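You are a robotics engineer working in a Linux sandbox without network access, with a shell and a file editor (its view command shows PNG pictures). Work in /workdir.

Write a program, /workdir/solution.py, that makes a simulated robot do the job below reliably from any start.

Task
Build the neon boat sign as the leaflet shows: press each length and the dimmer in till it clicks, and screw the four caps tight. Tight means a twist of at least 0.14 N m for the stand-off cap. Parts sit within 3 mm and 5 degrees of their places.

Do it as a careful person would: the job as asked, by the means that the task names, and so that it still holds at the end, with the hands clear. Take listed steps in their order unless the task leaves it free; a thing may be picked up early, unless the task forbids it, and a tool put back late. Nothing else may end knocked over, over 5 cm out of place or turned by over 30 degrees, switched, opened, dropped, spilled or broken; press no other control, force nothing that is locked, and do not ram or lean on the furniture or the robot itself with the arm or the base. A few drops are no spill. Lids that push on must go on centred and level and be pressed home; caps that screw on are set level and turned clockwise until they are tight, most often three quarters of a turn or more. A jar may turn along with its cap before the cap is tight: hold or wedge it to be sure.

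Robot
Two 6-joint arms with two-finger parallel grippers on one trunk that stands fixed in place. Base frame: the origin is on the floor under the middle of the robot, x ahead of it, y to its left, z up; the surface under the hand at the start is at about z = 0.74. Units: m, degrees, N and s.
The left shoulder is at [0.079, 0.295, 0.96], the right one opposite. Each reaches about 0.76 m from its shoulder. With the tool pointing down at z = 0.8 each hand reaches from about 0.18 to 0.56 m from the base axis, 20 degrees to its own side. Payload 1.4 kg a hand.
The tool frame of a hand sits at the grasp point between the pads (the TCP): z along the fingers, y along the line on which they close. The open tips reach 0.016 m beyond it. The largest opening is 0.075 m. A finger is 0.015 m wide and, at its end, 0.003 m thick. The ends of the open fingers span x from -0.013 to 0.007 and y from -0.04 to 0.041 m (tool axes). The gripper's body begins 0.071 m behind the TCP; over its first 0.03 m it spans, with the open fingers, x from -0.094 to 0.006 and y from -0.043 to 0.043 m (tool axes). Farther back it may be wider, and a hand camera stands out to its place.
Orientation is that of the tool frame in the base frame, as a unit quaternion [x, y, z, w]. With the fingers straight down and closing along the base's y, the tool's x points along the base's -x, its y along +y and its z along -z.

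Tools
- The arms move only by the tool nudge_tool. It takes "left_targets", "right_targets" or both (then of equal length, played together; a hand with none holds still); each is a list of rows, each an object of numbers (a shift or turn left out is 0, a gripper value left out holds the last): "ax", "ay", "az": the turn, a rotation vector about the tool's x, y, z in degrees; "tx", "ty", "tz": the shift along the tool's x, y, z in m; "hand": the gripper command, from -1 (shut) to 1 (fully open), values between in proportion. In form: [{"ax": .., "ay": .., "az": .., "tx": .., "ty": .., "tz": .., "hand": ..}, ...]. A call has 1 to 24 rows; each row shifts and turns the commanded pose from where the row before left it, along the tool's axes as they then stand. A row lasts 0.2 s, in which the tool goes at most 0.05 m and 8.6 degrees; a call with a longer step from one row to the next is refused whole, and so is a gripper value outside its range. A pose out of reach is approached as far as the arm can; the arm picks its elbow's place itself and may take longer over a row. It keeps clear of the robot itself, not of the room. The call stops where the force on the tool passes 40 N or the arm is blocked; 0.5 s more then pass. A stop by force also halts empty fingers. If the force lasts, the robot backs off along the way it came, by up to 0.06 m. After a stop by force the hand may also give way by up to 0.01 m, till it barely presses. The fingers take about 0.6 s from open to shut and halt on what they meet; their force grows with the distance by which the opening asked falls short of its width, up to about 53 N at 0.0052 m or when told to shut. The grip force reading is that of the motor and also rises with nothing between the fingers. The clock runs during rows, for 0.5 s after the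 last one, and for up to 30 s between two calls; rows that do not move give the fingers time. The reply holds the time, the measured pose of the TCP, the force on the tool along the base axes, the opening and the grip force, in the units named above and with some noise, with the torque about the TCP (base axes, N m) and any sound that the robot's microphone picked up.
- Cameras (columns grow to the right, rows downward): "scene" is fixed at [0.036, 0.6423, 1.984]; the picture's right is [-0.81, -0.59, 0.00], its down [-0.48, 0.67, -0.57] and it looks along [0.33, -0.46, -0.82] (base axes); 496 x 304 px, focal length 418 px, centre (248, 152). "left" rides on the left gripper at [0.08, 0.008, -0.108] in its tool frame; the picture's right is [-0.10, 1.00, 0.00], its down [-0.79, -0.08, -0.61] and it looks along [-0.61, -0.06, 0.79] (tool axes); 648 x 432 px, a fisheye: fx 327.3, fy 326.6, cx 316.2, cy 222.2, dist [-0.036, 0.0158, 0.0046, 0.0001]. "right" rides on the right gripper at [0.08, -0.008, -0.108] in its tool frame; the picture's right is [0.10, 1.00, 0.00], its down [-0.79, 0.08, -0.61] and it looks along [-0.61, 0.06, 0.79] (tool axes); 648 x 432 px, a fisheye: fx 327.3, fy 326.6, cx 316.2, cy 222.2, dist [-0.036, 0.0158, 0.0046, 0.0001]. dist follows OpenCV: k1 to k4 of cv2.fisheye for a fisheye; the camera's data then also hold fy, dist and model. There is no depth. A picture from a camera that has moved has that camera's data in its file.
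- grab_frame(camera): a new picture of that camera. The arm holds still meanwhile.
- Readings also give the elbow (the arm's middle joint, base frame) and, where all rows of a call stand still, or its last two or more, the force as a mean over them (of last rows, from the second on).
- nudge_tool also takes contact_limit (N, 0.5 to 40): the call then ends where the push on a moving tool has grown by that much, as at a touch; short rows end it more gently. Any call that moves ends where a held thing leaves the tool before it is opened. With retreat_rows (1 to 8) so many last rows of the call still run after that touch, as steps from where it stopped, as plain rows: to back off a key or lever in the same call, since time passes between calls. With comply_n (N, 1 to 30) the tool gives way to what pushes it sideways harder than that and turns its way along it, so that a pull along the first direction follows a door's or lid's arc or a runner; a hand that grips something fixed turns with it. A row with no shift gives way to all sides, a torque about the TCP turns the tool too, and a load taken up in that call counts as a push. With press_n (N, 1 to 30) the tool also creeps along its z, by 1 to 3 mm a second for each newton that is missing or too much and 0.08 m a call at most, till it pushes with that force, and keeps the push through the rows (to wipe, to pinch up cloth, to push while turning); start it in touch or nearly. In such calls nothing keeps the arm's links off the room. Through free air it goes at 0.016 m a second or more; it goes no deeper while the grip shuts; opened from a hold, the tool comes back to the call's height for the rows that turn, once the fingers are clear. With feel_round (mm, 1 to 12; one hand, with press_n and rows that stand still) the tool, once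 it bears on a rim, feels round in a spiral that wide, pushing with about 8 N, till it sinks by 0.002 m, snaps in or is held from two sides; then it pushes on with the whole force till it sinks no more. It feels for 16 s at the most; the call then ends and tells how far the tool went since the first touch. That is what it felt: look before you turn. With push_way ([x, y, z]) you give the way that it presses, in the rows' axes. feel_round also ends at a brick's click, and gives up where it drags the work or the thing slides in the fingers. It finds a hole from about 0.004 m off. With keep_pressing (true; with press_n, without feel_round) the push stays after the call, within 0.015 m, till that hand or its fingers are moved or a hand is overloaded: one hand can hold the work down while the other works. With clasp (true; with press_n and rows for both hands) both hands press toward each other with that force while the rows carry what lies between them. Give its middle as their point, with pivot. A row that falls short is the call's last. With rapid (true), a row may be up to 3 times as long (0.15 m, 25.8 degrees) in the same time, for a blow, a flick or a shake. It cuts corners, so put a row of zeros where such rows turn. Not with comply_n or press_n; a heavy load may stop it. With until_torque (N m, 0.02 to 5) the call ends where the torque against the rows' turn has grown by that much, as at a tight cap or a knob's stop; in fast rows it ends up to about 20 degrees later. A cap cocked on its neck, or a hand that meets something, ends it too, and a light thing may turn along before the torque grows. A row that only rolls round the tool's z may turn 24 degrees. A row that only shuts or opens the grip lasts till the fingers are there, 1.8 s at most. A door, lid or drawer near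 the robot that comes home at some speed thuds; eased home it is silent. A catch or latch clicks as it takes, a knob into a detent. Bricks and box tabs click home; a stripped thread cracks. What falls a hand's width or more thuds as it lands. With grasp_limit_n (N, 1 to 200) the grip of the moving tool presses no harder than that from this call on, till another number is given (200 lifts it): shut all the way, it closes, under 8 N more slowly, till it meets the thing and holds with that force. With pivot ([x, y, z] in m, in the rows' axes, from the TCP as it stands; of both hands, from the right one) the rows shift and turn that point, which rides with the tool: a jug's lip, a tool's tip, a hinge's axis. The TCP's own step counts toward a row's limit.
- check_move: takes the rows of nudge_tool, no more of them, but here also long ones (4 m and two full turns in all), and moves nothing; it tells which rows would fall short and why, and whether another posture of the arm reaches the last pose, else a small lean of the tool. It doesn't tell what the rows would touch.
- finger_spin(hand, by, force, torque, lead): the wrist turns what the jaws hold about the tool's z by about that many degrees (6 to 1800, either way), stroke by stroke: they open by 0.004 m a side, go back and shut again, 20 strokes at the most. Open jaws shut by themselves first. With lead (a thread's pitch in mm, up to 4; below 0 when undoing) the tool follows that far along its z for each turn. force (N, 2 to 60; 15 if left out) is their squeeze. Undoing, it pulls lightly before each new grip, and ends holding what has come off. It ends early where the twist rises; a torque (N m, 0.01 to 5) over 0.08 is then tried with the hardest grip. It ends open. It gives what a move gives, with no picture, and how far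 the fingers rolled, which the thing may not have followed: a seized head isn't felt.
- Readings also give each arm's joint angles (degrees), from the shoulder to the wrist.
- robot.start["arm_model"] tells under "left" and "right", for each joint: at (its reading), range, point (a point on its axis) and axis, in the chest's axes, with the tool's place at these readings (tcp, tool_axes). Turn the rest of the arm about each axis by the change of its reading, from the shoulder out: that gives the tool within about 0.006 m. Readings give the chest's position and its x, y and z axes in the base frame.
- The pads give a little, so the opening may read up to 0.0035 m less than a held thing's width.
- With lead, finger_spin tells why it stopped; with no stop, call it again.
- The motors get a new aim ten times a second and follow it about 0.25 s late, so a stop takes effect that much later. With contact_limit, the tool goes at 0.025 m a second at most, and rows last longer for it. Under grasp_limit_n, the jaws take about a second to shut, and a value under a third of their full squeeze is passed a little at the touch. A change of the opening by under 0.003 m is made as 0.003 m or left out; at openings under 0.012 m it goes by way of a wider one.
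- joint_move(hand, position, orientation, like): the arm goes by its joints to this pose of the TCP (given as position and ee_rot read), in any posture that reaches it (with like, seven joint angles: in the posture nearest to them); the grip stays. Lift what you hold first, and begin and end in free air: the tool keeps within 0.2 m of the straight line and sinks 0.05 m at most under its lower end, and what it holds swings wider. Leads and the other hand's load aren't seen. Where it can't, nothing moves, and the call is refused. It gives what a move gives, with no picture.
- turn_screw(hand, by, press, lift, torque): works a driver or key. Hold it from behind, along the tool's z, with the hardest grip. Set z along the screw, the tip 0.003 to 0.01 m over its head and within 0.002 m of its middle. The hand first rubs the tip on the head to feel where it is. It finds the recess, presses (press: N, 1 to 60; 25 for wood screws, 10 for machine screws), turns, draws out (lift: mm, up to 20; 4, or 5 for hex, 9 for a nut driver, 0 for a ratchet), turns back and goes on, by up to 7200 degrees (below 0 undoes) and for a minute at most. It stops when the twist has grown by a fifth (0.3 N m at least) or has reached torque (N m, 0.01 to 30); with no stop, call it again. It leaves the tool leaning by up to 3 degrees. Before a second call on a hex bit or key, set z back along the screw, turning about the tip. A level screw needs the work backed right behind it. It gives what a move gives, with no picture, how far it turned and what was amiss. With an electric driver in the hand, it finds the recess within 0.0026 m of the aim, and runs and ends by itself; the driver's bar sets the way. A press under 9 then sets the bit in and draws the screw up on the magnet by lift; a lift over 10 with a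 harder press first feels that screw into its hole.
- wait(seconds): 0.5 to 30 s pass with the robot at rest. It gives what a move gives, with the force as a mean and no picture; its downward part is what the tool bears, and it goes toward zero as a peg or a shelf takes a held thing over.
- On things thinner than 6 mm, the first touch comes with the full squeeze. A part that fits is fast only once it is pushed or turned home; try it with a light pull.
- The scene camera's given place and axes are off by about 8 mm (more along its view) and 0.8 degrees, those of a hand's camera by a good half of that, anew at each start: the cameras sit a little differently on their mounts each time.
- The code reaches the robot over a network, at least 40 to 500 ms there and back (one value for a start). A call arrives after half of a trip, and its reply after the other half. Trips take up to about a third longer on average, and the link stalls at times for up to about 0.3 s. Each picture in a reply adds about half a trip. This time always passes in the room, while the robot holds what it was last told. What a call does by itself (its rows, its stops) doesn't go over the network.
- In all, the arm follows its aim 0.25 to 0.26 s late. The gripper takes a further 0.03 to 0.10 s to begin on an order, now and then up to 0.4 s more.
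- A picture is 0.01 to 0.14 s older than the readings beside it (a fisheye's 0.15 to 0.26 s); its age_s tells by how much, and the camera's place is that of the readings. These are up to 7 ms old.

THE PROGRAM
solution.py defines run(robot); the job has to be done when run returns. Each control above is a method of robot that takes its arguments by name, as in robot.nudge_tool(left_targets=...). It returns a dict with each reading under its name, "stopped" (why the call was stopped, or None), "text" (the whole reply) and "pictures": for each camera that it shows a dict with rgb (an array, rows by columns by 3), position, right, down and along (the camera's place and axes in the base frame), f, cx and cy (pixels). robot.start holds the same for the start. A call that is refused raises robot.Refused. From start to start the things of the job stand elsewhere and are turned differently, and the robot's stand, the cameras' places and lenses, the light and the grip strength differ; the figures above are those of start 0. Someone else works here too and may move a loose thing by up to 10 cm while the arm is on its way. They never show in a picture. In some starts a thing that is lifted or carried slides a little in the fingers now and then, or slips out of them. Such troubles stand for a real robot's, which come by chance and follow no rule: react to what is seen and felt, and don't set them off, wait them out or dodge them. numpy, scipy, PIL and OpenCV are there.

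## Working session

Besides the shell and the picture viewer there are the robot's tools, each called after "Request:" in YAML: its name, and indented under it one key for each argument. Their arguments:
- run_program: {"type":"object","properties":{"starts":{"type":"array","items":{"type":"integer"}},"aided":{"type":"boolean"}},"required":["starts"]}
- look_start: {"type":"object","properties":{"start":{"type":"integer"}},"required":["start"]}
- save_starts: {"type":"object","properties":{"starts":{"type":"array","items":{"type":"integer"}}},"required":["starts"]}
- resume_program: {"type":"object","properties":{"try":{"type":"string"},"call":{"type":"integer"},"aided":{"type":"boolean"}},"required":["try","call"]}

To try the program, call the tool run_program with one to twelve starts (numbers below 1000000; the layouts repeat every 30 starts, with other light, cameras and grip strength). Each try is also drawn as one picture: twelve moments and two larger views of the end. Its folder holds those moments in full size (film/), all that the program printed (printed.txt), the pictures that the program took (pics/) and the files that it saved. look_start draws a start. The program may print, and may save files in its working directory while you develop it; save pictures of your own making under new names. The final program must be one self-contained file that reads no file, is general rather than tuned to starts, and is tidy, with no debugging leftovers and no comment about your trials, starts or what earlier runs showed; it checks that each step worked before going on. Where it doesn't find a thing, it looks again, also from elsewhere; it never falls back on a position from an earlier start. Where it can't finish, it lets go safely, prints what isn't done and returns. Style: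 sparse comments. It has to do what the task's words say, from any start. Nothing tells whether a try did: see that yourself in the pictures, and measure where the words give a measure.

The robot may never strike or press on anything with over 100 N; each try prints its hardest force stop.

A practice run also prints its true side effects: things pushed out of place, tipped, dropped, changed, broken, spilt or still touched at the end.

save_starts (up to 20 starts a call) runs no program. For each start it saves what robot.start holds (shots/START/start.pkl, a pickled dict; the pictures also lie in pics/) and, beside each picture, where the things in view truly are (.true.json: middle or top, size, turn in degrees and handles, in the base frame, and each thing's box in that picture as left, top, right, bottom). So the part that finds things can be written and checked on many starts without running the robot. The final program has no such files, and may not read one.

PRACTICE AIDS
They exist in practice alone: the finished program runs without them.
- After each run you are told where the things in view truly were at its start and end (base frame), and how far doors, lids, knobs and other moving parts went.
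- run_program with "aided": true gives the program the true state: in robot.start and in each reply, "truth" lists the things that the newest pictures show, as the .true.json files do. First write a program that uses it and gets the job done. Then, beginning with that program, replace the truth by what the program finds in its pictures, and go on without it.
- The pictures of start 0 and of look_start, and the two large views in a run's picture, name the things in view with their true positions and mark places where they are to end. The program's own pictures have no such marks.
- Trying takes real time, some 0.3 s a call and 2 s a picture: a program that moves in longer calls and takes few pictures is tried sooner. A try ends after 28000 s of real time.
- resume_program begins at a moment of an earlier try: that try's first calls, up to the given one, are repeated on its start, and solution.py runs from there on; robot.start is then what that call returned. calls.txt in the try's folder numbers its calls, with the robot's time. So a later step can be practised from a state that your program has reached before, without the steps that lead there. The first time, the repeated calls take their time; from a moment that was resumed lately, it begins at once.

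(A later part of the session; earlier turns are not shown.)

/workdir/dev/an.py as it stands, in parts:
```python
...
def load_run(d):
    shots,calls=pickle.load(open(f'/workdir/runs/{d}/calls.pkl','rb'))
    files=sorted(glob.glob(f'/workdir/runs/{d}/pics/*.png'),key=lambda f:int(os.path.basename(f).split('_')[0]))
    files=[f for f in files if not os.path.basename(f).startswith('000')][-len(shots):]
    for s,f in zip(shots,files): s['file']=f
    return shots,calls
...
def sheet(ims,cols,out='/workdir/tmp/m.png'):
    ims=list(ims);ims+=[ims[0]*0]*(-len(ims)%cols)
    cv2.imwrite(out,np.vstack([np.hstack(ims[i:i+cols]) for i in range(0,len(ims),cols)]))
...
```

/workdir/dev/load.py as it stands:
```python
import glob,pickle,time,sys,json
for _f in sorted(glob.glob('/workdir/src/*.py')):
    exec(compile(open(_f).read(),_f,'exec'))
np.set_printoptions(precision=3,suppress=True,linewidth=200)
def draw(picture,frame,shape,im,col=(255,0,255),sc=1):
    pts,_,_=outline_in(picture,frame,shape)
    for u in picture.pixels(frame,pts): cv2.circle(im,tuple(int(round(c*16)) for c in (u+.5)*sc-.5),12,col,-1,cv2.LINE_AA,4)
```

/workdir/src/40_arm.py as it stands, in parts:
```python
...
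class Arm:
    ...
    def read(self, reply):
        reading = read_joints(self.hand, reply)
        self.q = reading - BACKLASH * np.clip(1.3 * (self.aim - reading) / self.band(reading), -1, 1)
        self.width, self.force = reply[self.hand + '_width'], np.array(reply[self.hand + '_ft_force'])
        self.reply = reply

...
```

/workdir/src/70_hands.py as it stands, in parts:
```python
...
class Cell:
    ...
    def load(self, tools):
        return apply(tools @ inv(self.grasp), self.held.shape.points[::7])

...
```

```bash
cd /workdir; cat > tmp/bl3.py <<'E'
import pickle,numpy as np
np.set_printoptions(precision=1,suppress=True,linewidth=200)
out=pickle.load(open('/workdir/tmp/bl.pkl','rb'))
rows=[]
for o in out:
    L=o[12]-o[13]
    if np.isnan(L).any() or o[8]>25: continue
    r=o[4] if o[4] else len(L)-1
    M=abs(L[:r+1]).max(0)
    held=(abs(abs(L[:r+1,1])-M[1])<.01).sum()
    if M[1]>8.5 and o[3]!='B' or M[2]>9 or o[3] in 'F' or (o[3]=='B' and M[1]<13): rows.append((M,o[3],o[0],o[1],o[4],o[5],held,'r %.2f'%o[10],o[11],'end',abs(L[r])))
for r in sorted(rows,key=lambda r:r[0][1]): print(*r[1:4],r[0],*r[4:])
E
python3 tmp/bl3.py | awk '{print}' | cut -c1-170 | grep -v "^- 0\(29\|30\).* r 0.6" 
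```

```text
F 026_start8 1388 [0.9 1.8 1.5 1.4 0.5 0.9] 3 5 1 r 0.41 False end [0.9 1.8 1.5 1.4 0.5 0.9]
F 030_start19 137 [0.5 2.3 0.8 2.2 0.9 0.4] 4 4 1 r 0.71 False end [0.4 1.3 0.8 2.1 0.7 0.2]
F 030_start22 118 [0.5 2.3 2.9 3.4 0.9 1.6] 2 2 1 r 0.42 False end [0.5 2.3 0.1 1.8 0.9 1.6]
- 026_start11 803 [ 6.2  3.5 17.3 14.5 35.6 44.2] None 13 1 r 0.62 False end [0.3 1.4 1.7 2.4 1.1 0.9]
S 026_start17 1146 [ 6.7  3.6  9.7  5.8  1.1 79.4] 14 24 1 r 0.38 False end [ 1.9  2.2  1.6  0.6  1.1 11.4]
S 026_start10 825 [ 8.7  4.2  9.4  6.   1.1 80.2] 13 24 1 r 0.31 False end [1.7 1.3 1.6 0.6 0.5 7.4]
S 026_start11 1312 [ 7.9  4.3 10.3  6.5  0.8 92.3] 16 24 1 r 0.39 False end [ 1.8  2.1  1.8  0.5  0.5 10.6]
S 026_start17 878 [ 7.6  4.5  9.7  5.4  0.4 72.6] 13 24 1 r 0.35 False end [ 1.8  1.5  0.6  0.5  0.4 10.7]
S 026_start11 1191 [ 7.2  5.  11.5  6.8  1.  74.1] 13 24 1 r 0.37 False end [1.7 1.5 1.6 0.1 0.5 8.1]
S 026_start10 1071 [ 6.7  5.  12.3  7.7  0.6 76.9] 13 24 1 r 0.42 False end [1.3 1.9 0.5 0.8 0.4 6.2]
B 026_start17 326 [0.5 5.2 4.3 7.8 4.7 1.5] 5 5 2 r 0.64 False end [0.1 5.2 4.3 7.8 4.7 0.8]
B 026_start11 377 [0.2 5.2 3.6 8.7 3.  0.6] 5 5 2 r 0.65 False end [0.  5.2 3.6 8.7 3.  0. ]
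B 026_start17 277 [0.3 5.5 3.  9.1 1.6 0.8] 4 4 2 r 0.63 False end [0.3 5.5 3.  9.1 1.6 0.2]
B 026_start5 1023 [0.3 5.6 3.  8.  5.4 0.4] 4 4 2 r 0.61 False end [0.3 5.6 3.  8.  5.4 0.1]
B 026_start11 829 [0.3 5.7 3.4 7.3 3.1 1. ] 5 5 2 r 0.62 False end [0.3 5.7 3.4 7.3 3.1 0.4]
B 026_start17 300 [0.2 5.8 3.1 8.  3.  0.6] 5 5 2 r 0.64 False end [0.1 5.8 3.1 8.  3.  0.6]
B 026_start11 810 [0.1 5.8 3.4 7.8 2.5 0.7] 5 5 2 r 0.62 False end [0.1 5.8 3.4 7.8 2.5 0.4]
B 026_start17 290 [ 0.6  5.9  3.  10.2  2.6  2. ] 4 4 2 r 0.64 False end [ 0.1  5.9  1.8 10.2  2.6  0.7]
B 026_start11 841 [0.3 5.9 3.  8.4 2.1 0.5] 4 4 2 r 0.66 False end [0.3 5.9 3.  8.4 2.1 0. ]
S 026_start1 816 [ 5.8  6.  16.7 21.9 35.  98.6] 15 24 1 r 0.50 False end [0.7 3.2 2.9 2.5 3.6 8.4]
S 026_start1 1056 [ 0.3  6.1  9.5 10.8  3.9 13.9] 3 24 1 r 0.55 False end [ 0.3  6.1  9.5 10.8  3.9 13.9]
S 026_start28 1124 [ 2.6  6.1 11.7 11.   2.2 22.2] 5 23 1 r 0.25 False end [1.1 2.2 2.2 1.3 1.4 6.1]
F 027_start17 71 [ 0.7  6.2 11.4  0.5  2.1  0.7] 11 20 12 r 0.65 False end [ 0.7  6.2 11.4  0.5  2.1  0.7]
B 026_start11 388 [0.2 6.2 2.8 8.1 4.2 0.6] 5 5 2 r 0.64 False end [0.  6.2 2.8 8.1 4.2 0.4]
S 026_start17 1102 [ 11.5   6.7   9.5   5.1   1.5 126. ] 21 24 1 r 0.38 False end [0.7 1.6 1.  1.6 1.5 3.6]
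S 026_start17 955 [ 1.5  6.8 10.9 12.4  5.4 10.6] 3 22 1 r 0.57 False end [ 1.5  5.5  7.8  9.8  5.4 10.6]
B 026_start11 365 [0.3 6.8 1.8 8.5 4.1 1. ] 5 5 2 r 0.64 False end [0.3 6.8 1.8 8.5 4.1 1. ]
B 028_start11 70 [ 0.   6.8  4.6 10.5  0.   0.3] 5 5 3 r 0.63 False end [ 0.   6.8  4.6 10.5  0.   0.3]
B 028_start17 71 [ 0.1  6.9  4.6 11.   0.2  0.1] 5 5 3 r 0.63 False end [ 0.1  6.9  4.6 11.   0.2  0.1]
S 026_start17 965 [ 1.6  7.  11.2 13.7  5.9 13.8] 3 22 1 r 0.57 False end [ 1.6  7.  11.2 13.7  5.9 13.8]
B 028_start11 60 [ 0.   7.   4.3 10.5  0.   0.2] 5 5 3 r 0.63 False end [ 0.   7.   4.3 10.5  0.   0.2]
B 028_start4 81 [ 0.1  7.1  4.3 10.5  0.3  0.1] 5 5 3 r 0.64 False end [ 0.1  7.1  4.3 10.5  0.3  0.1]
B 028_start17 82 [ 0.   7.3  3.8 11.7  0.2  0. ] 5 5 3 r 0.63 False end [ 0.   7.3  3.8 11.7  0.2  0. ]
B 028_start17 60 [ 0.   7.3  3.6 11.4  0.4  0.1] 5 5 3 r 0.63 False end [ 0.   7.3  3.6 11.4  0.4  0.1]
B 028_start4 60 [ 0.1  7.3  3.4 10.5  0.5  0.2] 5 5 3 r 0.64 False end [ 0.1  7.3  3.4 10.5  0.5  0.2]
S 026_start17 931 [ 2.   7.3 12.1 15.3  8.4 16.6] 4 22 1 r 0.57 False end [ 2.   7.2 12.1 15.3  8.4 16.6]
- 026_start11 871 [ 3.1  7.4 23.3 46.3 22.  88.8] None 17 1 r 0.37 False end [2.1 1.2 2.1 1.1 0.8 2. ]
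B 028_start11 80 [ 0.   7.7  2.7 11.9  0.1  0.2] 5 5 3 r 0.63 False end [ 0.   7.7  2.7 11.9  0.1  0.2]
F 030_start4 137 [ 0.6  7.7  4.5 10.3  3.8  0.5] 5 12 1 r 0.61 False end [ 0.5  7.7  4.5 10.3  3.8  0.5]
S 026_start28 759 [ 1.8  7.7 10.2  6.6  0.6 22.5] 7 24 1 r 0.48 False end [ 1.8  3.6  3.5  1.8  0.6 13.7]
B 026_start11 855 [ 0.4  7.8  4.5 11.3  6.5  0.2] 3 3 2 r 0.62 True end [ 0.3  7.8  4.5 11.1  6.5  0.2]
S 026_start17 994 [ 1.4  7.9 12.8 14.7  5.2 13.1] 3 23 1 r 0.57 False end [ 1.4  7.9 12.8 14.7  5.2 13.1]
S 026_start17 1040 [ 1.4  8.2 21.9 25.4  6.7 17.2] 3 22 1 r 0.57 False end [ 1.3  4.4  5.8  8.1  4.7 10.4]
B 026_start17 315 [ 0.2  8.2  3.5 12.3  0.9  0.8] 3 3 2 r 0.63 False end [ 0.   8.2  3.5 10.7  0.9  0.8]
S 026_start11 1102 [ 2.   8.3 24.4 25.   9.1 19.8] 4 21 1 r 0.58 False end [1.5 3.4 3.9 6.3 5.3 8.9]
B 026_start11 472 [0.6 8.3 4.2 8.5 3.1 1. ] 3 3 2 r 0.57 True end [0.6 8.3 4.2 8.5 3.1 1. ]
B 026_start8 1415 [0.1 8.5 5.2 7.3 6.  1.2] 3 3 2 r 0.58 False end [0.1 8.5 5.2 7.3 6.  1.2]
B 026_start5 297 [2.7 8.5 4.1 8.2 7.1 1.3] 3 3 2 r 0.58 False end [2.7 8.5 4.1 8.2 7.1 1.3]
S 026_start10 952 [ 1.3  8.5 13.3 14.8  4.5 15. ] 3 24 1 r 0.54 False end [ 1.3  8.5 13.3 14.8  4.5 15. ]
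B 026_start11 355 [0.3 8.5 4.4 8.9 6.7 1.3] 3 3 2 r 0.64 False end [0.3 8.5 4.4 8.9 6.7 1.3]
- 026_start11 924 [0.1 8.5 3.9 7.5 0.4 0.2] None 3 2 r 0.53 False end [0.1 8.5 3.9 7.5 0.1 0.2]
S 026_start20 937 [ 1.3  8.5 15.  18.3  5.7 15.8] 3 24 1 r 0.57 False end [ 1.3  8.5 15.  18.3  5.7 15.8]
S 026_start1 1149 [ 7.3  8.6 14.  12.8  6.9 32.8] 8 13 1 r 0.28 False end [ 2.4  3.3  5.4  5.7  2.4 12.1]
- 026_start10 226 [0.2 8.7 4.1 4.3 6.8 0.3] None 2 2 r 0.45 False end [0.  8.7 4.1 4.3 6.8 0.3]
B 026_start5 531 [0.1 8.7 4.5 8.6 1.4 0.3] 3 3 2 r 0.59 False end [0.1 8.7 4.5 8.6 1.4 0.3]
- 026_start1 223 [0.4 8.7 3.2 6.7 7.2 0.4] None 3 2 r 0.56 True end [0.4 8.7 3.2 6.7 7.2 0.4]
B 026_start17 267 [ 1.   8.7  2.4 13.   5.9  1.6] 3 3 2 r 0.64 False end [ 1.   8.7  2.4 12.4  5.9  1.6]
B 026_start8 1439 [0.2 8.7 4.5 8.1 3.9 0.7] 3 3 2 r 0.57 True end [0.2 8.7 4.5 8.1 3.9 0.7]
- 026_start5 517 [0.3 8.7 5.2 7.1 0.8 0.1] None 2 2 r 0.37 False end [0.3 8.7 5.2 6.3 0.3 0. ]
- 026_start5 434 [0.3 8.7 5.2 7.2 2.  0.6] None 2 2 r 0.37 False end [0.3 8.7 5.2 6.3 2.  0.6]
- 026_start5 435 [0.3 8.8 5.4 6.6 2.1 0.6] None 2 2 r 0.37 False end [0.  8.8 5.4 6.6 1.9 0.6]
- 026_start5 518 [0.5 8.9 5.4 6.4 0.6 0.1] None 2 2 r 0.37 False end [0.2 8.9 5.4 6.4 0.6 0.1]
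- 026_start20 445 [0.  8.9 5.  2.7 2.1 0.5] None 3 2 r 0.45 True end [0.  8.9 5.  2.7 2.1 0.5]
- 026_start8 1165 [0.1 8.9 4.6 0.2 1.8 0.1] None 3 2 r 0.44 True end [0.  8.9 4.6 0.2 1.8 0.1]
- 026_start5 505 [0.  8.9 4.6 7.4 4.4 0.1] None 2 2 r 0.37 False end [0.  8.9 4.6 7.4 4.4 0.1]
S 026_start20 778 [ 7.4  8.9 12.9  8.   1.4 84.6] 15 24 1 r 0.44 False end [1.2 2.7 2.2 2.3 0.3 5.5]
B 026_start11 820 [0.1 8.9 4.6 8.  4.5 0.4] 3 3 2 r 0.61 False end [0.1 8.9 4.6 8.  4.5 0.4]
- 026_start8 1212 [0.8 8.9 5.  3.6 7.2 0.9] None 3 2 r 0.40 False end [0.8 8.9 5.  3.6 7.1 0.3]
- 030_start5 89 [ 0.4  8.9  5.5  9.8 10.9  1.3] None 13 4 r 0.58 False end [0.2 2.4 1.9 2.8 3.2 0.4]
S 026_start1 912 [42.6  8.9 11.8  8.2 20.8 87.7] 22 23 1 r 0.18 False end [0.6 0.9 1.5 2.2 0.8 3.6]
B 026_start17 250 [0.2 9.  4.7 8.1 6.5 0.5] 3 3 2 r 0.63 False end [0.1 9.  4.7 8.1 6.5 0.3]
- 026_start5 492 [0.1 9.  5.1 6.5 1.6 0.2] None 2 2 r 0.36 False end [0.  9.  5.1 5.5 1.6 0. ]
- 026_start22 309 [ 1.6  9.   6.3 15.8  8.2  3.3] None 10 1 r 0.42 False end [ 1.6  3.6  0.8 14.1  4.8  1. ]
- 026_start17 77 [0.1 9.  4.5 1.  2.4 0.3] None 3 2 r 0.47 True end [0.  9.  4.5 0.8 2.4 0.1]
- 026_start5 733 [0.3 9.1 5.  7.4 3.  0.4] None 2 2 r 0.38 False end [0.3 9.1 5.  7.4 3.  0.4]
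- 026_start5 198 [0.2 9.2 4.6 5.2 5.1 0.4] None 3 2 r 0.48 False end [0.2 9.2 4.6 2.7 5.1 0.4]
- 026_start8 1010 [0.3 9.2 4.7 7.4 5.9 0.5] None 3 2 r 0.50 True end [0.3 9.2 4.7 4.3 5.9 0.5]
- 026_start5 211 [0.2 9.2 4.9 5.5 2.3 0.5] None 3 2 r 0.48 False end [0.2 9.2 4.9 3.1 2.3 0. ]
- 026_start1 720 [0.8 9.2 5.1 3.  7.7 0.4] None 3 2 r 0.50 True end [0.8 9.2 5.1 3.  7.7 0.4]
- 026_start20 278 [0.1 9.2 4.7 4.1 0.4 0.6] None 4 2 r 0.51 False end [0.1 9.2 4.7 1.4 0.2 0.6]
- 026_start11 191 [0.  9.2 4.6 4.7 1.3 0.6] None 4 2 r 0.49 True end [0.  9.2 4.6 4.7 1.3 0.6]
- 026_start10 227 [1.  9.2 4.5 7.3 6.8 0.8] None 3 2 r 0.45 False end [1.  9.2 4.5 7.3 4.1 0.8]
- 026_start5 1040 [0.2 9.2 4.5 8.2 2.2 0.5] None 3 2 r 0.50 True end [0.1 9.2 4.5 4.3 2.2 0.5]
S 026_start20 1024 [19.1  9.3 15.1 12.9 12.5 54. ] 12 24 1 r 0.21 False end [2.6 1.3 0.8 0.3 2.4 6.4]
- 026_start26 507 [0.  9.3 4.4 0.8 1.2 0.3] None 3 2 r 0.48 True end [0.  9.3 4.4 0.8 1.2 0.3]
B 026_start11 797 [0.5 9.3 4.5 8.5 5.4 0.5] 3 3 2 r 0.62 False end [0.5 9.3 4.5 8.5 5.4 0.4]
- 026_start5 719 [1.2 9.3 5.4 2.3 6.9 1.5] None 2 2 r 0.36 False end [1.2 9.3 5.4 1.1 6.9 1.5]
- 026_start17 539 [0.4 9.3 4.5 6.2 5.9 1.4] None 3 2 r 0.51 True end [0.  9.3 4.5 6.2 5.9 1.4]
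- 026_start22 194 [0.1 9.3 4.6 8.  1.7 0.5] None 5 2 r 0.53 True end [0.1 9.3 4.3 1.5 1.7 0.5]
- 026_start28 112 [1.6 9.4 4.3 7.  7.7 2.6] None 7 2 r 0.55 True end [1.6 9.4 4.3 5.9 7.1 2.6]
- 026_start10 427 [0.2 9.4 4.8 1.4 0.3 0.1] None 3 2 r 0.47 True end [0.  9.4 4.8 1.4 0.3 0.1]
- 026_start26 316 [0.9 9.5 5.1 8.1 0.7 1.1] None 5 2 r 0.58 False end [0.9 9.5 4.6 1.8 0.4 0.6]
- 026_start17 410 [0.8 9.5 4.4 8.6 3.9 1.2] None 5 2 r 0.53 True end [0.8 9.5 4.4 1.2 3.9 1.2]
- 026_start17 672 [1.8 9.5 4.6 6.9 6.9 1.3] None 6 2 r 0.55 False end [1.8 9.5 4.6 6.9 6.6 1.3]
- 026_start10 710 [1.  9.5 4.4 8.5 1.7 0.7] None 5 2 r 0.54 True end [1.  9.5 4.2 0.3 0.4 0.7]
- 026_start11 228 [0.9 9.5 4.5 7.9 7.  1.6] None 6 2 r 0.56 True end [0.9 9.5 4.4 2.6 7.  1.6]
- 026_start26 280 [1.5 9.5 4.3 8.7 7.2 0.9] None 6 2 r 0.58 False end [1.5 9.5 4.3 1.6 7.2 0.9]
- 026_start28 347 [0.4 9.5 4.2 6.  1.6 1. ] None 6 2 r 0.54 True end [0.4 9.5 4.  5.9 1.4 1. ]
- 026_start17 365 [0.3 9.6 4.4 6.1 3.2 0.6] None 4 2 r 0.51 True end [0.3 9.6 4.4 0.6 3.2 0.6]
- 026_start17 212 [0.4 9.6 4.5 8.2 7.1 1.8] None 7 2 r 0.56 True end [0.4 9.6 3.8 4.3 7.1 1.8]
- 026_start28 181 [0.6 9.6 4.6 6.2 6.6 1.4] None 6 2 r 0.54 True end [0.6 9.6 4.2 6.2 6.6 1.4]
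- 026_start5 720 [1.2 9.6 5.3 1.6 7.7 2.1] None 2 2 r 0.36 False end [0.9 9.6 5.3 1.6 7.7 2.1]
- 026_start11 925 [0.9 9.6 4.1 8.4 3.5 0.5] None 6 2 r 0.54 True end [0.9 9.6 4.1 3.6 3.5 0.5]
- 026_start10 382 [0.9 9.6 4.  8.8 4.  1.2] None 5 2 r 0.55 True end [0.9 9.6 4.  0.8 4.  1.2]
- 026_start11 722 [0.9 9.6 4.6 7.8 2.2 0.9] None 5 2 r 0.57 False end [0.9 9.6 4.4 1.3 1.1 0.9]
- 026_start26 281 [2.  9.6 4.7 2.5 7.3 0.9] None 2 2 r 0.58 False end [2.  9.6 4.4 2.5 6.6 0.8]
- 026_start10 674 [0.2 9.6 4.4 4.7 4.1 0.6] None 3 2 r 0.51 False end [0.2 9.6 4.4 4.7 4.1 0.3]
- 026_start28 217 [0.3 9.6 4.1 6.  3.1 0.8] None 5 2 r 0.52 True end [0.3 9.6 4.1 2.7 3.1 0.8]
- 026_start8 1213 [0.9 9.7 5.1 6.1 6.9 0.7] None 3 2 r 0.41 True end [0.9 9.7 4.8 6.1 6.  0.7]
- 026_start5 212 [0.4 9.7 5.2 6.9 2.3 1.1] None 6 2 r 0.49 False end [0.1 9.7 4.2 6.9 1.  1.1]
- 026_start20 572 [0.6 9.7 4.2 7.3 1.2 2.3] None 2 2 r 0.55 False end [0.5 9.7 4.2 7.3 1.2 2.3]
- 026_start10 675 [0.1 9.7 4.6 7.4 4.1 0.8] None 3 2 r 0.51 False end [0.1 9.7 4.4 7.4 4.1 0.8]
- 026_start11 431 [0.4 9.7 3.9 6.2 4.8 1. ] None 6 2 r 0.52 True end [0.4 9.7 3.6 5.  4.8 1. ]
- 026_start17 673 [1.8 9.7 4.3 6.8 7.3 1.4] None 2 2 r 0.55 False end [0.9 9.7 4.2 6.8 7.3 1.1]
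- 026_start28 374 [0.9 9.7 4.3 7.6 6.  1.6] None 2 2 r 0.43 True end [0.8 9.7 4.  7.6 6.  1.6]
- 026_start10 676 [0.2 9.7 4.4 7.5 5.2 0.8] None 2 2 r 0.51 False end [0.  9.7 4.4 7.5 5.2 0.8]
- 026_start26 330 [1.  9.7 4.  8.4 5.6 1.2] None 4 2 r 0.59 True end [1.  9.7 3.8 2.  5.6 1.2]
- 026_start11 723 [1.1 9.7 4.2 2.2 2.  0.9] None 2 2 r 0.57 False end [1.  9.7 4.  2.2 0.1 0.9]
- 026_start20 571 [0.3 9.8 4.3 6.7 0.7 1.7] None 7 2 r 0.55 False end [0.3 9.8 3.8 6.7 0.5 1.7]
- 026_start28 373 [0.9 9.8 4.7 7.  7.6 1.1] None 5 2 r 0.43 False end [0.9 9.8 4.2 7.  4.5 1.1]
- 026_start5 199 [0.4 9.8 4.5 7.2 5.  1.3] None 6 2 r 0.48 False end [0.  9.8 3.7 7.2 3.8 1.3]
- 026_start26 317 [0.9 9.8 4.2 1.7 0.6 0.5] None 2 2 r 0.58 False end [0.9 9.8 4.  1.5 0.6 0.3]
- 026_start10 344 [1.4 9.8 3.9 8.1 8.4 2.5] None 7 2 r 0.57 False end [1.4 9.8 3.4 5.8 7.8 2.5]
- 026_start10 345 [1.9 9.9 3.1 6.3 9.1 3. ] None 2 2 r 0.57 False end [1.2 9.9 3.1 6.3 8.1 3. ]
B 026_start5 579 [0.6 9.9 6.1 7.7 6.8 1.4] 3 7 1 r 0.49 False end [0.6 9.9 4.8 0.2 5.6 1.4]
S 026_start5 1141 [24.2 10.1 12.5  8.4 12.5 55.2] 13 17 1 r 0.20 False end [0.1 0.2 1.2 2.3 2.5 4.4]
B 029_start4 214 [ 1.  10.2  5.  14.  10.7  1.7] 10 13 4 r 0.63 False end [ 0.3 10.2  5.  14.  10.7  0.4]
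B 026_start20 279 [ 0.3 10.3  5.5  7.4  0.5  1.1] 4 4 2 r 0.51 False end [ 0.3 10.3  4.8  7.4  0.5  1.1]
- 030_start13 123 [ 0.  10.4  5.5  0.6  1.8  0. ] None 10 4 r 0.49 True end [0.  2.1 1.2 0.2 0.4 0. ]
F 026_start5 478 [ 0.7 10.5  4.7  8.1  4.3  0.8] 2 2 2 r 0.38 False end [ 0.2 10.5  4.7  7.6  2.7  0.4]
B 026_start8 1198 [ 0.4 10.8  6.7  6.7  1.7  0.8] 3 3 2 r 0.41 False end [ 0.1 10.8  6.7  6.1  1.5  0.5]
S 026_start1 1046 [  5.3  11.5  20.3  20.1  35.3 103.8] 18 24 1 r 0.55 False end [ 1.1  5.2  7.2  8.8  5.7 19.4]
- 026_start26 445 [14.  11.8 16.3 19.9 41.2 81.5] None 17 1 r 0.35 False end [0.4 1.2 1.1 1.7 1.1 1. ]
B 030_start5 90 [ 1.  12.2  5.8 13.4 13.9  1.5] 10 15 3 r 0.58 False end [ 1.  12.2  5.8 13.4 13.9  1.5]
S 026_start20 906 [ 1.4 12.3 22.9 23.4  6.  16.2] 4 23 1 r 0.57 False end [ 1.4  6.   9.6 12.1  6.  12.9]
S 026_start17 1031 [11.7 12.7 32.6 35.9 58.2 92.2] 15 23 1 r 0.57 False end [1.1 3.1 3.2 3.9 4.8 7.1]
B 030_start7 121 [ 0.4 12.7  6.9 24.4  3.5  0.9] 9 16 2 r 0.64 False end [ 0.3 12.7  6.9 24.4  3.5  0.8]
S 026_start28 750 [ 6.1 12.9 20.5 11.5  0.9 78.3] 14 24 1 r 0.48 False end [ 1.9  2.9  2.4  2.2  0.7 12.5]
B 030_start11 147 [ 0.2 12.9  5.9 18.3 15.6  2.8] 9 18 1 r 0.63 False end [ 0.  12.9  5.9 18.3 15.6  2.8]
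- 026_start10 351 [ 8.8 13.  26.2 31.  48.  83.1] None 18 1 r 0.57 False end [0.5 1.3 1.  1.6 1.  0.5]
S 026_start10 943 [ 4.2 13.4 33.3 36.6 20.3 53. ] 9 23 1 r 0.54 False end [ 1.8  3.2  3.   4.4  8.1 12.3]
S 026_start1 997 [ 1.5 16.1 31.1 34.1  5.6 26.9] 5 24 1 r 0.54 False end [ 1.5  4.8  7.5 10.6  5.6 12.1]
S 026_start20 930 [ 4.7 16.4 43.8 52.  22.4 43.4] 6 23 1 r 0.56 False end [1.7 2.8 2.6 3.4 7.1 8.8]
S 026_start11 1093 [11.4 18.1 37.5 41.8 56.9 71.5] 13 21 1 r 0.58 False end [2.  3.4 4.2 5.4 8.1 9.1]
S 026_start20 890 [ 3.6 20.1 39.  42.1 15.9 36.9] 8 23 1 r 0.57 False end [ 3.6  4.9  8.  11.4 15.4 21.2]
- 029_start17 99 [ 0.4 21.2 32.  28.2  3.1 26.5] None 9 1 r 0.59 False end [0.1 1.9 1.6 1.5 0.9 0.9]
```

```bash
cd /workdir; cat tmp/v2.py; cat src/30_vision.py
```

```text
exec(open('/workdir/dev/an.py').read())
ims=[]
for a in sys.argv[1:]:
    d,ns=a.split(':');shots,_=load_run(d)
    for n in ns.split(','):
        im=cv2.resize(cv2.imread(shots[int(n)]['file']),None,fx=.62,fy=.62,interpolation=cv2.INTER_AREA)[::-1,::-1].copy();cv2.putText(im,d[4:]+' '+n,(4,14),0,.5,(0,255,255),1);ims.append(im)
sheet(ims,3)
# ---------------------------------------------------------------- pictures

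TABLE_RGB = np.array([76.0, 130.0, 102.0])
COLOURS = {  # hue from, to; saturation from, to; least brightness
    'table': (136, 168, 0.27, 0.54, 35), 'red': (-14, 15, 0.48, 1, 65), 'orange': (16, 41, 0.55, 1, 115),
    'yellow': (43, 72, 0.42, 1, 100), 'green': (105, 141, 0.54, 1, 65), 'blue': (196, 225, 0.58, 1, 85),
    'purple': (255, 298, 0.35, 1, 75), 'pink': (310, 348, 0.22, 0.75, 100), 'white': (0, 360, 0, 0.22, 135),
    'grey': (0, 360, 0, 0.2, 72), 'floor': (195, 235, 0.25, 0.7, 45)}


def sample(image, at):
    at = np.asarray(at, np.float32)
    if not at.size:
        return np.zeros(at.shape[:2] + image.shape[2:], np.float32)
    return cv2.remap(image, at[..., 0], at[..., 1], cv2.INTER_LINEAR)


def disc(radius):
    return cv2.getStructuringElement(cv2.MORPH_ELLIPSE, (2 * radius + 1,) * 2)


def table_gain(rgb, otherwise):
    """Channel gains that give the green table top its usual colour."""
    pixels = rgb[:340:3, ::3].reshape(-1, 3).astype(float)
    r, g, b = pixels.T
    green = (g > 1.35 * r) & (g < 2.2 * r) & (g > 1.1 * b) & (g < 1.55 * b) & (g > 60)
    return TABLE_RGB / np.median(pixels[green], 0) if green.sum() > 600 else otherwise


def membership(hue, saturation, value, colour, shade):
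    if colour == 'steel':  # it takes on the light and the colours around it
        return ((0.35 - saturation) / 0.15).clip(0, 1) * np.minimum((value - 35) / 70, (235 - value) / 45).clip(0, 1)
    low, high, pale, strong, dim = COLOURS[colour]
    tinted = ((hue - low) % 360 <= high - low) & (saturation >= pale) & (saturation <= strong)
    return tinted * np.maximum(value >= dim, shade * (value >= 0.56 * dim))


class Picture:
    def __init__(self, shot, gain, mount, opening):
        self.focal, self.centre = np.array([shot['f'], shot['fy']]), np.array([shot['cx'], shot['cy']])
        self.raw, self.gain, self.dist, self.opening = shot['rgb'], np.float32(gain), shot['dist'], opening
        self.camera, self.tool, self.masks = None, None, {}
        self.set_mount(mount)

    def rgb(self):
        return cv2.GaussianBlur(np.float32(self.raw), (0, 0), 0.7) * self.gain

    def hsv(self):
        return cv2.cvtColor(self.rgb, cv2.COLOR_RGB2HSV)

    def shrink(self):
        """Frees the memory of all that can be computed again."""
        self.masks.clear()
        for name in ('rgb', 'hsv'):
            vars(self).pop(name, None)

    def set_mount(self, mount):
        self.mount = mount
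        clear = np.zeros(self.raw.shape[:2], np.uint8)
        cv2.circle(clear, tuple(int(c) for c in self.centre), int(1.07 * self.focal[0]), 1, -1)
        slides = grid((0.008, -0.05), np.linspace(-0.062, 0.062, 5), (-0.052, -0.09))
        solids = [slides] + [finger(FINGER_RINGS[i:i + 2].reshape(-1, 3), side, self.opening)
                             for side in (1, -1) for i in range(3)]
        for solid in solids:
            cv2.fillConvexPoly(clear, cv2.convexHull(self.project(apply(inv(mount), solid)).astype(np.int32)), 0)
        self.clear = cv2.erode(clear, disc(4), borderValue=0).astype(np.float32)

    def place(self, tool):
        self.tool, self.camera = tool, tool @ self.mount

    def project(self, points):
        off = np.maximum(norm(points[..., :2]), 1e-9)
        angle = np.minimum(np.arctan2(off, points[..., 2]), 1.5)
        bent = angle * np.polyval([*self.dist[::-1], 1], angle ** 2)
        return points[..., :2] * (bent / off)[..., None] * self.focal + self.centre

    def mask(self, colour, shade=0.0):
        """One where the picture has this colour, and the given value where it has it in shade."""
        if (colour, shade) not in self.masks:
            self.masks[colour, shade] = np.float32(membership(*np.moveaxis(self.hsv, -1, 0), colour, shade))
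        return self.masks[colour, shade]

    def pixels(self, frame, points):
        return self.project(apply(inv(self.camera) @ frame, points))


def plane_points(half, step, z=0.0):
    x, y = (np.arange(-h, h + step / 2, step) for h in half)
    return np.stack(np.broadcast_arrays(x, y[:, None], z), -1)


# ---------------------------------------------------------------- fitting models to edges

def profiles(picture, to_camera, points, across, reach):
    """Pixel rows across the given points, in half-pixel steps, and a pixel's size at each."""
    at, across = apply(to_camera, points), across @ to_camera[:3, :3].T
    size = norm(at) / picture.focal[0]
    steps = np.arange(-2 * reach, 2 * reach + 1) / 2
    return picture.project(at[:, None] + (across * size[:, None])[:, None] * steps[:, None]), size, steps


def summit(strength, choice, steps):
    rows, best = np.arange(len(choice)), choice.argmax(1).clip(2, len(steps) - 3)
    a, b, c = (strength[rows, best + d] for d in (-2, 0, 2))
    return steps[best] + np.clip(0.5 * (a - c) / np.minimum(a - 2 * b + c, -1e-6), -0.75, 0.75), choice[rows, best]


def measure_edges(picture, to_camera, points, across, reach, inside, clear):
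    """Finds, across each point, where a mask ends. Gives offsets (px), pixel sizes, found and visible."""
    at, size, steps = profiles(picture, to_camera, points, across, reach + 3)
    rgb, member, free = sample(picture.rgb, at), sample(inside, at), sample(clear, at)
    strength, steps = norm(rgb[:, 6:-2] - rgb[:, 2:-6]), steps[4:-4]
    gate = (member[:, :-8] - member[:, 8:]).clip(0) * free[:, :-8] * free[:, 8:]
    offset, score = summit(strength, np.minimum(strength, 30 + strength / 4) * gate * (1 - 0.3 * (steps / reach) ** 2), steps)
    return offset, size, score > 10, free[:, len(steps) // 2:len(steps) // 2 + 9].min(1) > 0.5


def measure_lines(picture, to_camera, points, across, reach, widths, clear):
    """The same for thin light lines of the given apparent widths."""
    at, size, steps = profiles(picture, to_camera, points, across, reach + 14)
    grey, free = sample(picture.rgb, at).min(-1), sample(clear, at)
    half = np.clip(np.rint(widths / size), 2, 11).astype(int)[:, None]
    rows, columns = np.arange(len(points))[:, None], np.arange(24, len(steps) - 24)
    left, right = grey[rows, columns - 2 * half], grey[rows, columns + 2 * half]
    strength = sum(grey[rows, columns + k * (half // 2)] for k in (-1, 0, 1)) / 3 - (left + right) / 2
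    gate = (abs(left - right) < 0.5 * strength) * free[rows, columns - 2 * half] * free[rows, columns + 2 * half]
    offset, score = summit(strength, np.minimum(strength, 20 + strength / 4) * gate, steps[columns])
    visible = (free[:, len(steps) // 2] > 0.5) & (widths / size > 1.2)
    return offset, size, (score > 11) & visible, visible


def variances(spreads):
    return np.diag(np.r_[spreads[:3], np.radians(spreads[3:])] ** 2)


class Fit:
    """Refines a pose on measured edges. The guess is trusted as far as the spreads (m, degrees, or a covariance) about
    the pivot say. Glare may move all edges outward alike, by about the swell (px)."""

    def __init__(self, measure, guess, spreads, reaches, pivot=(0, 0, 0), start=None, swell=0.001):
        prior = np.eye(7) / swell ** 2
        prior[:6, :6] = np.linalg.inv(spreads if np.ndim(spreads) == 2 else variances(spreads))
        about = pose(None, pivot)
        self.pose = guess if start is None else start
        for reach in reaches:
            points, across, offset, size, found, visible, trust = (np.concatenate(c) for c in zip(*measure(self.pose, reach)))
            jac = (np.c_[across, np.cross(points - pivot, across), size] / size[:, None])[found]
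            away, step = np.r_[untwist(inv(guess @ about) @ self.pose @ about), 0], np.zeros(7)
            for scale in (reach, reach / 2, reach / 4, reach / 4):
                weight = trust[found] / (1 + ((offset[found] - jac @ step) / scale) ** 2) ** 2
                information = jac.T @ (jac * weight[:, None])
                step = np.linalg.solve(information + prior, jac.T @ (weight * offset[found]) - prior @ away)
            self.pose = self.pose @ about @ twist(step[:6]) @ inv(about)
        miss = np.full(len(offset), 9.0)
        miss[found] = abs(offset[found] - jac @ step)
        self.count, self.visible = int((miss < 1.2).sum()), int((visible | found).sum())
        self.share = self.count / max(self.visible, 1)
        self.misfit = np.mean(np.minimum(miss[visible | found], 2) ** 2) if self.visible else 4.0
        self.information, self.covariance = information[:6, :6], np.linalg.inv(information + prior)[:6, :6]
        self.swell=step[6] #dbg
        self.surprise = (away + step) @ prior @ (away + step)


def outline_in(picture, frame, shape):
    eye = apply(inv(frame), picture.camera[:3, 3])
    if shape.name == 'cap' and not is_raised(frame):  # its side mirrors the table, so only its top stands out
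        rim = shape.rings[-1]
        return rim, unit(np.cross(np.cross(UP, rim), eye - rim)), np.zeros(len(rim))
    return shape.outline(eye)


def shape_edges(picture, frame, shape, reach, clear=None):
    to_camera = inv(picture.camera) @ frame
    points, across, _ = outline_in(picture, frame, shape)
    clear = picture.clear if clear is None else clear
    shade = 0.45 if is_raised(frame) else 0.7
    found = measure_edges(picture, to_camera, points, across, reach, picture.mask(shape.colour, shade), clear)
    return points, across, *found, np.ones(len(points))


def fit_shape(pictures, shape, guess, spreads, reaches, pivot=(0, 0, 0), start=None):
    return Fit(lambda frame, reach: [shape_edges(p, frame, shape, reach) for p in pictures],
               guess, spreads, reaches, pivot, start, 0.5)


def fit_mount(hand, pictures):
    """Finds the camera's true place on the hand from the outline of the fingers."""
    def outline(picture):
        points, across = [], []
        for corners, side in zip(FINGER_CORNERS, (SIDE[hand], -SIDE[hand])):
            c = finger(corners, side, picture.opening)
            for a, b, count, ends in ((0, 1, 2, 0.3), (1, 2, 7, 0.1), (2, 3, 10, 0.12), (5, 4, 14, 0.08)):
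                at = c[a] + np.linspace(ends, 1 - ends, count)[:, None] * (c[b] - c[a])
                points.append(at)
                across.append(side * unit(np.cross(c[b] - c[a], at - eye)))
        return np.concatenate(points), np.concatenate(across)

    def backdrop(picture):
        return picture.mask('table') + picture.mask('floor') * (picture.hsv[..., 2] > 80)

    def measure(to_camera, reach):
        for p, (points, across) in zip(pictures, outlines):
            found = measure_edges(p, to_camera, points, across, reach, 1 - backdrop(p), np.ones_like(p.clear))
            yield points, across, *found, np.ones(len(points))

    eye, nominal = MOUNT[hand][:3, 3], inv(MOUNT[hand])
    outlines = [outline(p) for p in pictures]
    sideways = np.arange(-10.5, 11, 1.5)
    shifts, score = grid(sideways, sideways, np.arange(-24, 25, 3)) @ nominal[:3, :3] * MM, 0
    for p, (points, across) in zip(pictures, outlines):
        outer, inner = (sample(backdrop(p), p.project(apply(nominal, points + side * across + shifts[:, None])))
                        for side in (MM, -MM))
        score = score + (outer - inner).sum(1)
    fit = Fit(measure, nominal, (0.006,) * 3 + (0.35,) * 3, (6, 4, 3, 3), eye,
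              nominal @ pose(None, shifts[score.argmax()]))
    log('mount',hand,fit.count,fit.share,np.sqrt(np.diag(fit.covariance))*S6,untwist(fit.pose@MOUNT[hand])*S6) #dbg
    return inv(fit.pose) if fit.count > 80 else None


# ---------------------------------------------------------------- seeing the board

def printed_lines(places):
    lines = [apply(p.seat, p.shape.line[1:-1]) * (1, 1, 0) for p in places if p.state == 'empty' and p.shape.width < 0.013]
    lines = [resample(line, 0.005) for line in lines] or [np.zeros((2, 3))]
    return np.concatenate(lines), np.concatenate([tangents(line) for line in lines])


def board_rim():
    t = np.linspace(-0.95, 0.95, 30)
    sides = [(np.c_[t, t * 0 + s], (0, s, 0)) for s in (1, -1)] + [(np.c_[t * 0 + s, t], (s, 0, 0)) for s in (1, -1)]
    points = np.concatenate([at * (BOARD_HALF - 0.0005) for at, _ in sides])
    return np.c_[points, np.zeros(len(points))], np.repeat([out for _, out in sides], len(t), 0).astype(float)


def covered(picture, solids):
    """The picture's clear pixels, less those behind the given (pose, shape) pairs."""
    clear = picture.clear.astype(np.uint8)
    for frame, shape in solids:
        rings = picture.pixels(frame, shape.rings).astype(np.int32)
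        for pair in zip(rings, rings[1:]):
            cv2.fillConvexPoly(clear, cv2.convexHull(np.concatenate(pair)), 0)
    return cv2.erode(clear, disc(2)).astype(np.float32)


def fit_board(picture, places, guess, spreads, reaches, held=(), start=None):
    lines, along = printed_lines(places)
    rim, outward = board_rim()
    solids = [(p.seat, p.shape) for p in places if p.state == 'seated' and p.shape.width < 0.013]
    solids += [(p.seat, STUD) for p in places if p.state == 'empty' and p.shape.name == 'cap']
    cores = np.concatenate([apply(seat, shape.core) for seat, shape in solids] + [np.zeros((0, 3))])
    clear = covered(picture, held)
    bare = covered(picture, [*held, *[(guess @ p.seat, p.shape) for p in places if p.state != 'empty']])

    def measure(frame, reach):
        to_camera = inv(picture.camera) @ frame
        eye = inv(to_camera)[:3, 3]
        across = unit(np.cross(along, lines - eye))
        widths = 0.003 * abs(np.sum(across * np.cross(UP, along), 1))
        yield lines, across, *measure_lines(picture, to_camera, lines, across, reach, widths, bare), np.full(len(lines), 2.0)
        far = np.sum((eye - rim) * outward, 1) < 0
        across = unit(np.cross(np.cross(UP, outward), eye - rim))[far]
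        offset, size, found, visible = measure_edges(picture, to_camera, rim[far], across, reach, 1 - picture.mask('table'), bare)
        yield rim[far], across, offset, size, found, visible & (eye[2] > 0.3 * norm(eye - rim[far])), np.full(far.sum(), 0.4)
        for seat, shape in solids:
            points, across, offset, size, found, visible, trust = shape_edges(picture, frame @ seat, shape, reach, clear)
            points, across = apply(seat, points), across @ seat[:3, :3].T
            free, mirrored = in_view(eye, points + 0.0015 * across, cores), across[:, 2] < -0.5
            yield points, across, offset, size, found & free, visible & free & ~mirrored, trust * (1.0 if shape is STUD else 0.4)

    return Fit(measure, guess, spreads, reaches, apply(inv(guess), picture.tool[:3, 3]), start)


def best_match(image, anchors, patterns, weights):
    """Lays each pattern of weighted points (in cells) at each anchor; gives the best score and anchor of each."""
    flat = np.array([1, image.shape[1]])
    anchors, patterns = np.rint(anchors).astype(int), np.rint(patterns).astype(int)
    scores = np.array([image.take((anchors @ flat)[:, None] + p, mode='clip') @ np.float32(weights) for p in patterns @ flat])
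    return scores.max(1), anchors[scores.argmax(1)]


def spun(points, yaws):
    return apply(pose(turn(2, np.asarray(yaws, float))), points)[..., :2]


def align_board(picture, places, guess):
    """Slides, turns and scales the pattern of lines and parts till it lies on the picture."""
    step, half = 0.002, np.array([0.28, 0.24])
    at = picture.pixels(guess, plane_points(half, step))
    light = cv2.morphologyEx(sample(picture.hsv[..., 2], at), cv2.MORPH_TOPHAT, disc(5))
    image = cv2.GaussianBlur(np.minimum(light, 30) * sample(picture.clear, at), (0, 0), 1.3)
    points = np.concatenate([apply(p.seat, p.shape.line[::2]) for p in places])
    scales, yaws = grid(np.arange(0.88, 1.13, 0.04), np.arange(-6, 7, 2)).T
    scores, cells = best_match(image, half / step + grid(*[np.arange(-24, 25, 2)] * 2),
                               spun(points, yaws) * scales[:, None, None] / step, np.ones(len(points)))
    best, eye = scores.argmax(), apply(inv(guess), picture.camera[:3, 3])
    return guess @ pose(turn(2, yaws[best]), eye + (np.r_[cells[best] * step - half, 0] - eye) / scales[best])


def find_board_near(picture, places, guesses):
    fits = [fit_board(picture, places, align_board(picture, places, g), (0.03,) * 3 + (5,) * 3, (10, 8, 6, 4, 3, 3))
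            for g in guesses]
    best = max(fits, key=lambda f: f.count)
    return best if best.count > 90 and best.share > 0.6 else None


def search_board(picture, places):
    """Looks for the board anywhere on the table; gives its fit or None."""
    step, half, middle = 0.012, np.array([0.48, 0.66]), flat_pose(0.45, 0, BOARD_Z, 0)
    at = picture.pixels(middle, plane_points(half, step))
    dark = ((picture.hsv[..., 2] < 85) & (picture.mask('table') + picture.mask('floor') == 0)).astype(np.float32)
    image = sample(cv2.blur((dark - picture.mask('table')) * picture.clear, (7, 7)), at)
    points, yaws = plane_points((0.21, 0.165), 0.03).reshape(-1, 3), np.arange(0, 180, 5)
    outside = (abs(points[:, :2]) - BOARD_HALF).max(1)
    scores, cells = best_match(image, grid(np.arange(20, 61), np.arange(20, 91)), spun(points, yaws) / step,
                               -np.sign(outside.round(3)))
    crosswise = abs((yaws - yaws[scores.argmax()]) % 180 - 90) < 45
    for best in (scores.argmax(), np.where(crosswise, scores, -np.inf).argmax()):
        fit = find_board_near(picture, places, [middle @ flat_pose(*cells[best] * step - half, 0, yaws[best] + about)
                                                for about in (0, 180)])
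        if fit:
            return fit
    return None


# ---------------------------------------------------------------- seeing the parts

TABLE = flat_pose(0.5, 0, TABLE_Z, 0)
TABLE_HALF, CELL = (0.42, 0.84), 0.003
STRAY_Z = BOARD_Z + 0.007
WIDE = (16, 10, 6, 4, 3)


class Thing:
    """A loose part: from how far away it was seen, the places that it does not fit, and how often it has been moved."""

    def __init__(self, shape, frame, distance=0.6):
        self.shape, self.pose, self.distance = shape, settled(frame), distance
        self.foot_known, self.misfits, self.carries = False, [], 0


def is_raised(frame):
    return frame[2, 3] > TABLE_Z + 0.012


def settled(frame):
    return frame if is_raised(frame) else flat_pose(*frame[:2, 3], TABLE_Z, yaw_of(frame))


@functools.cache
def pattern(shape):
    """Points on a part (weight 1) and around it (negative), from the middle of its line, for a number of yaws."""
    points = plane_points((shape.radius + 0.012,) * 2, 0.002).reshape(-1, 3)
    away = norm(points[:, None] - shape.line).min(1) - shape.width / 2
    if shape.width > 0.025:
        away = np.maximum(away, abs(points[:, 0]) - shape.line[-1, 0])
    inside, around = points[away < -0.001][::5], points[abs(away - 0.009) < 0.002][::5]
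    anchor = shape.line[len(shape.line) // 2]
    yaws = np.arange(0, 1 if len(shape.line) == 1 else 360 // len(shape.turns), 7.5)
    return (yaws, spun(anchor[None], yaws)[:, 0], spun(np.r_[inside, around] - anchor, yaws) / CELL,
            np.r_[np.ones(len(inside)), np.full(len(around), -0.5)])


def fit_resting(picture, shape, guess, reaches=(8, 5, 3, 3)):
    """Fits a loose part in each way that it may rest: on its foot, or, if straight, on either side."""
    shape, height = shape.upright, 0.001 + 0.007 * norm(guess[:3, 3] - picture.camera[:3, 3])
    spreads = (0.02, 0.02, 0.006, 8, 8, 20) if is_raised(guess) else (0.02, 0.02, height, 0.3, 0.3, 20)
    ways = [(shape, guess)]
    if shape.on_side:
        ways += [(shape.on_side, guess @ pose(turn(2, half))) for half in (0, 180)]
    return [(s, fit_shape([picture], s, g, spreads, reaches)) for s, g in ways]


def likeliest(ways):
    return min(ways, key=lambda way: way[1].misfit)


def shows_crease(picture, shape, frame):
    """Whether a length on its side has the sharp edge of its foot where this pose puts it."""
    to_camera, edge = inv(picture.camera) @ frame, shape.line[1:-1] + (0, 0.0075, 0.012)
    across = unit(np.cross(inv(to_camera)[:3, 3] - edge, (1, 0, 0)))
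    light = np.median(sample(picture.rgb.sum(-1), profiles(picture, to_camera, edge, across, 3)[0]), 0)
    log('  crease %.2f'%np.log(light[:-6] / light[6:]).max()) #dbg
    return (light[:-6] / light[6:]).max() > 1.25


def top_view(picture, height):
    """Where the cells of the table top lie in the picture, and which of them it shows well."""
    points = apply(shifted(TABLE, height * UP), plane_points(TABLE_HALF, CELL))
    at = picture.pixels(np.eye(4), points)
    rays = picture.camera[:3, 3] - points
    distance = norm(rays)
    return at, sample(picture.clear, at) * (distance < 0.6) * (rays[..., 2] > 0.4 * distance)


def tint(shape):
    return 'grey' if shape.colour in ('white', 'steel') else shape.colour


def find_parts(picture, shapes, skip, level=TABLE_Z):
    """The parts that the picture shows whole at this level, outside the cells to be skipped."""
    at, clear = top_view(picture, level - TABLE_Z + 0.008)
    things = []
    for colour in sorted({tint(s) for s in shapes}):
        kinds = [s for s in shapes if tint(s) == colour]
        member = sample(picture.mask(colour), at) * clear * ~skip
        table = sample(picture.mask('table') if level == TABLE_Z else 1 - picture.mask(colour), at) * clear
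        image = np.float32(member - table)
        blobs = cv2.morphologyEx(np.uint8(member > 0.5), cv2.MORPH_OPEN, np.ones((2, 2), np.uint8))
        count, labels, boxes, _ = cv2.connectedComponentsWithStats(blobs)
        for label in range(1, count):
            x, y, w, h, area = boxes[label]
            if area > 1500 or table[max(y - 3, 0):y + h + 3, max(x - 3, 0):x + w + 3].sum() < 2 * (w + h):
                continue
            blob = cv2.dilate(np.uint8(labels[y:y + h, x:x + w] == label), disc(1))
            cells = np.argwhere(blob)[:, ::-1] + (x, y)
            for _ in range(3):
                thing = (image[cells[:, 1], cells[:, 0]] > 0.5).sum() > 20 and match_blob(picture, kinds, image, cells, level)
                if not thing:
                    break
                things.append(thing)
                line = apply(inv(TABLE) @ thing.pose, thing.shape.line)[:, :2]
                cells = cells[norm(cells[:, None] * CELL - TABLE_HALF - line).min(1) > thing.shape.width / 2 + 0.012]
    return things


def match_blob(picture, kinds, image, cells, level):
    """Explains a blob, or a piece of it, by the kind of part that fits best."""
    matches = []
    for shape in kinds:
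        yaws, anchors, points, weights = pattern(shape)
        scores, at = best_match(image, cells[::1 + len(cells) // 150], points, weights)
        best = scores.argmax()
        if scores[best] > 0.55 * abs(weights).sum():
            x, y = TABLE[:2, 3] + at[best] * CELL - TABLE_HALF - anchors[best]
            matches.append((scores[best], shape, flat_pose(x, y, level, yaws[best])))
    for _, shape, guess in sorted(matches, key=lambda m: -m[0])[:2]:
        shape, fit = likeliest(fit_resting(picture, shape, guess))
        if abs(fit.pose[2, 3] - level) < (0.016 if is_raised(guess) else 0.009) and is_whole(picture, shape, fit.pose):
            return Thing(shape, fit.pose, norm(fit.pose[:3, 3] - picture.camera[:3, 3]))
    return None


def is_whole(picture, shape, frame):
    """Whether the part's outline shows all round; on the open table, at both its ends too."""
    _, _, offset, _, found, _, _ = shape_edges(picture, frame, shape, 3)
    good, end = found & (abs(offset) < 1.5), outline_in(picture, frame, shape)[2]
    if is_raised(frame):
        return good.mean() > 0.6
    return good.mean() > (0.87 if shape.name == 'cap' else 0.7) and all(good[end == e].sum() >= 0.55 * (end == e).sum() for e in (1, 2))


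def coverage(picture, shape, frame):
    """Along a part at this pose: how many points the picture shows, and how many of them in the part's colour."""
    points = shape.rings[-1] * (0.6, 0.6, 1) if shape.name == 'cap' else shape.line + 0.013 * UP
    at = picture.pixels(frame, points[None])
    clear = sample(picture.clear, at) > 0.9
    return np.array([clear.sum(), (sample(picture.mask(tint(shape)), at)[clear] > 0.5).sum()])
```

```bash
cd /workdir; cat > tmp/v3.py <<'E'
exec(open('/workdir/dev/an.py').read())
ims=[]
for a in sys.argv[1:]:
    d,ns=a.split(':');shots,_=load_run(d)
    for n in ns.split(','):
        im=cv2.imread(shots[int(n)]['file'])[110:310,200:440]
        im=cv2.resize(im,None,fx=2,fy=2,interpolation=cv2.INTER_CUBIC)[::-1,::-1].copy();cv2.putText(im,d[4:]+' '+n,(4,14),0,.5,(0,255,255),1);ims.append(im)
sheet(ims,3)
E
python3 tmp/v3.py 030_start4:38,39,40,42,43,44,45,46,47
```

```text
(no output)
```

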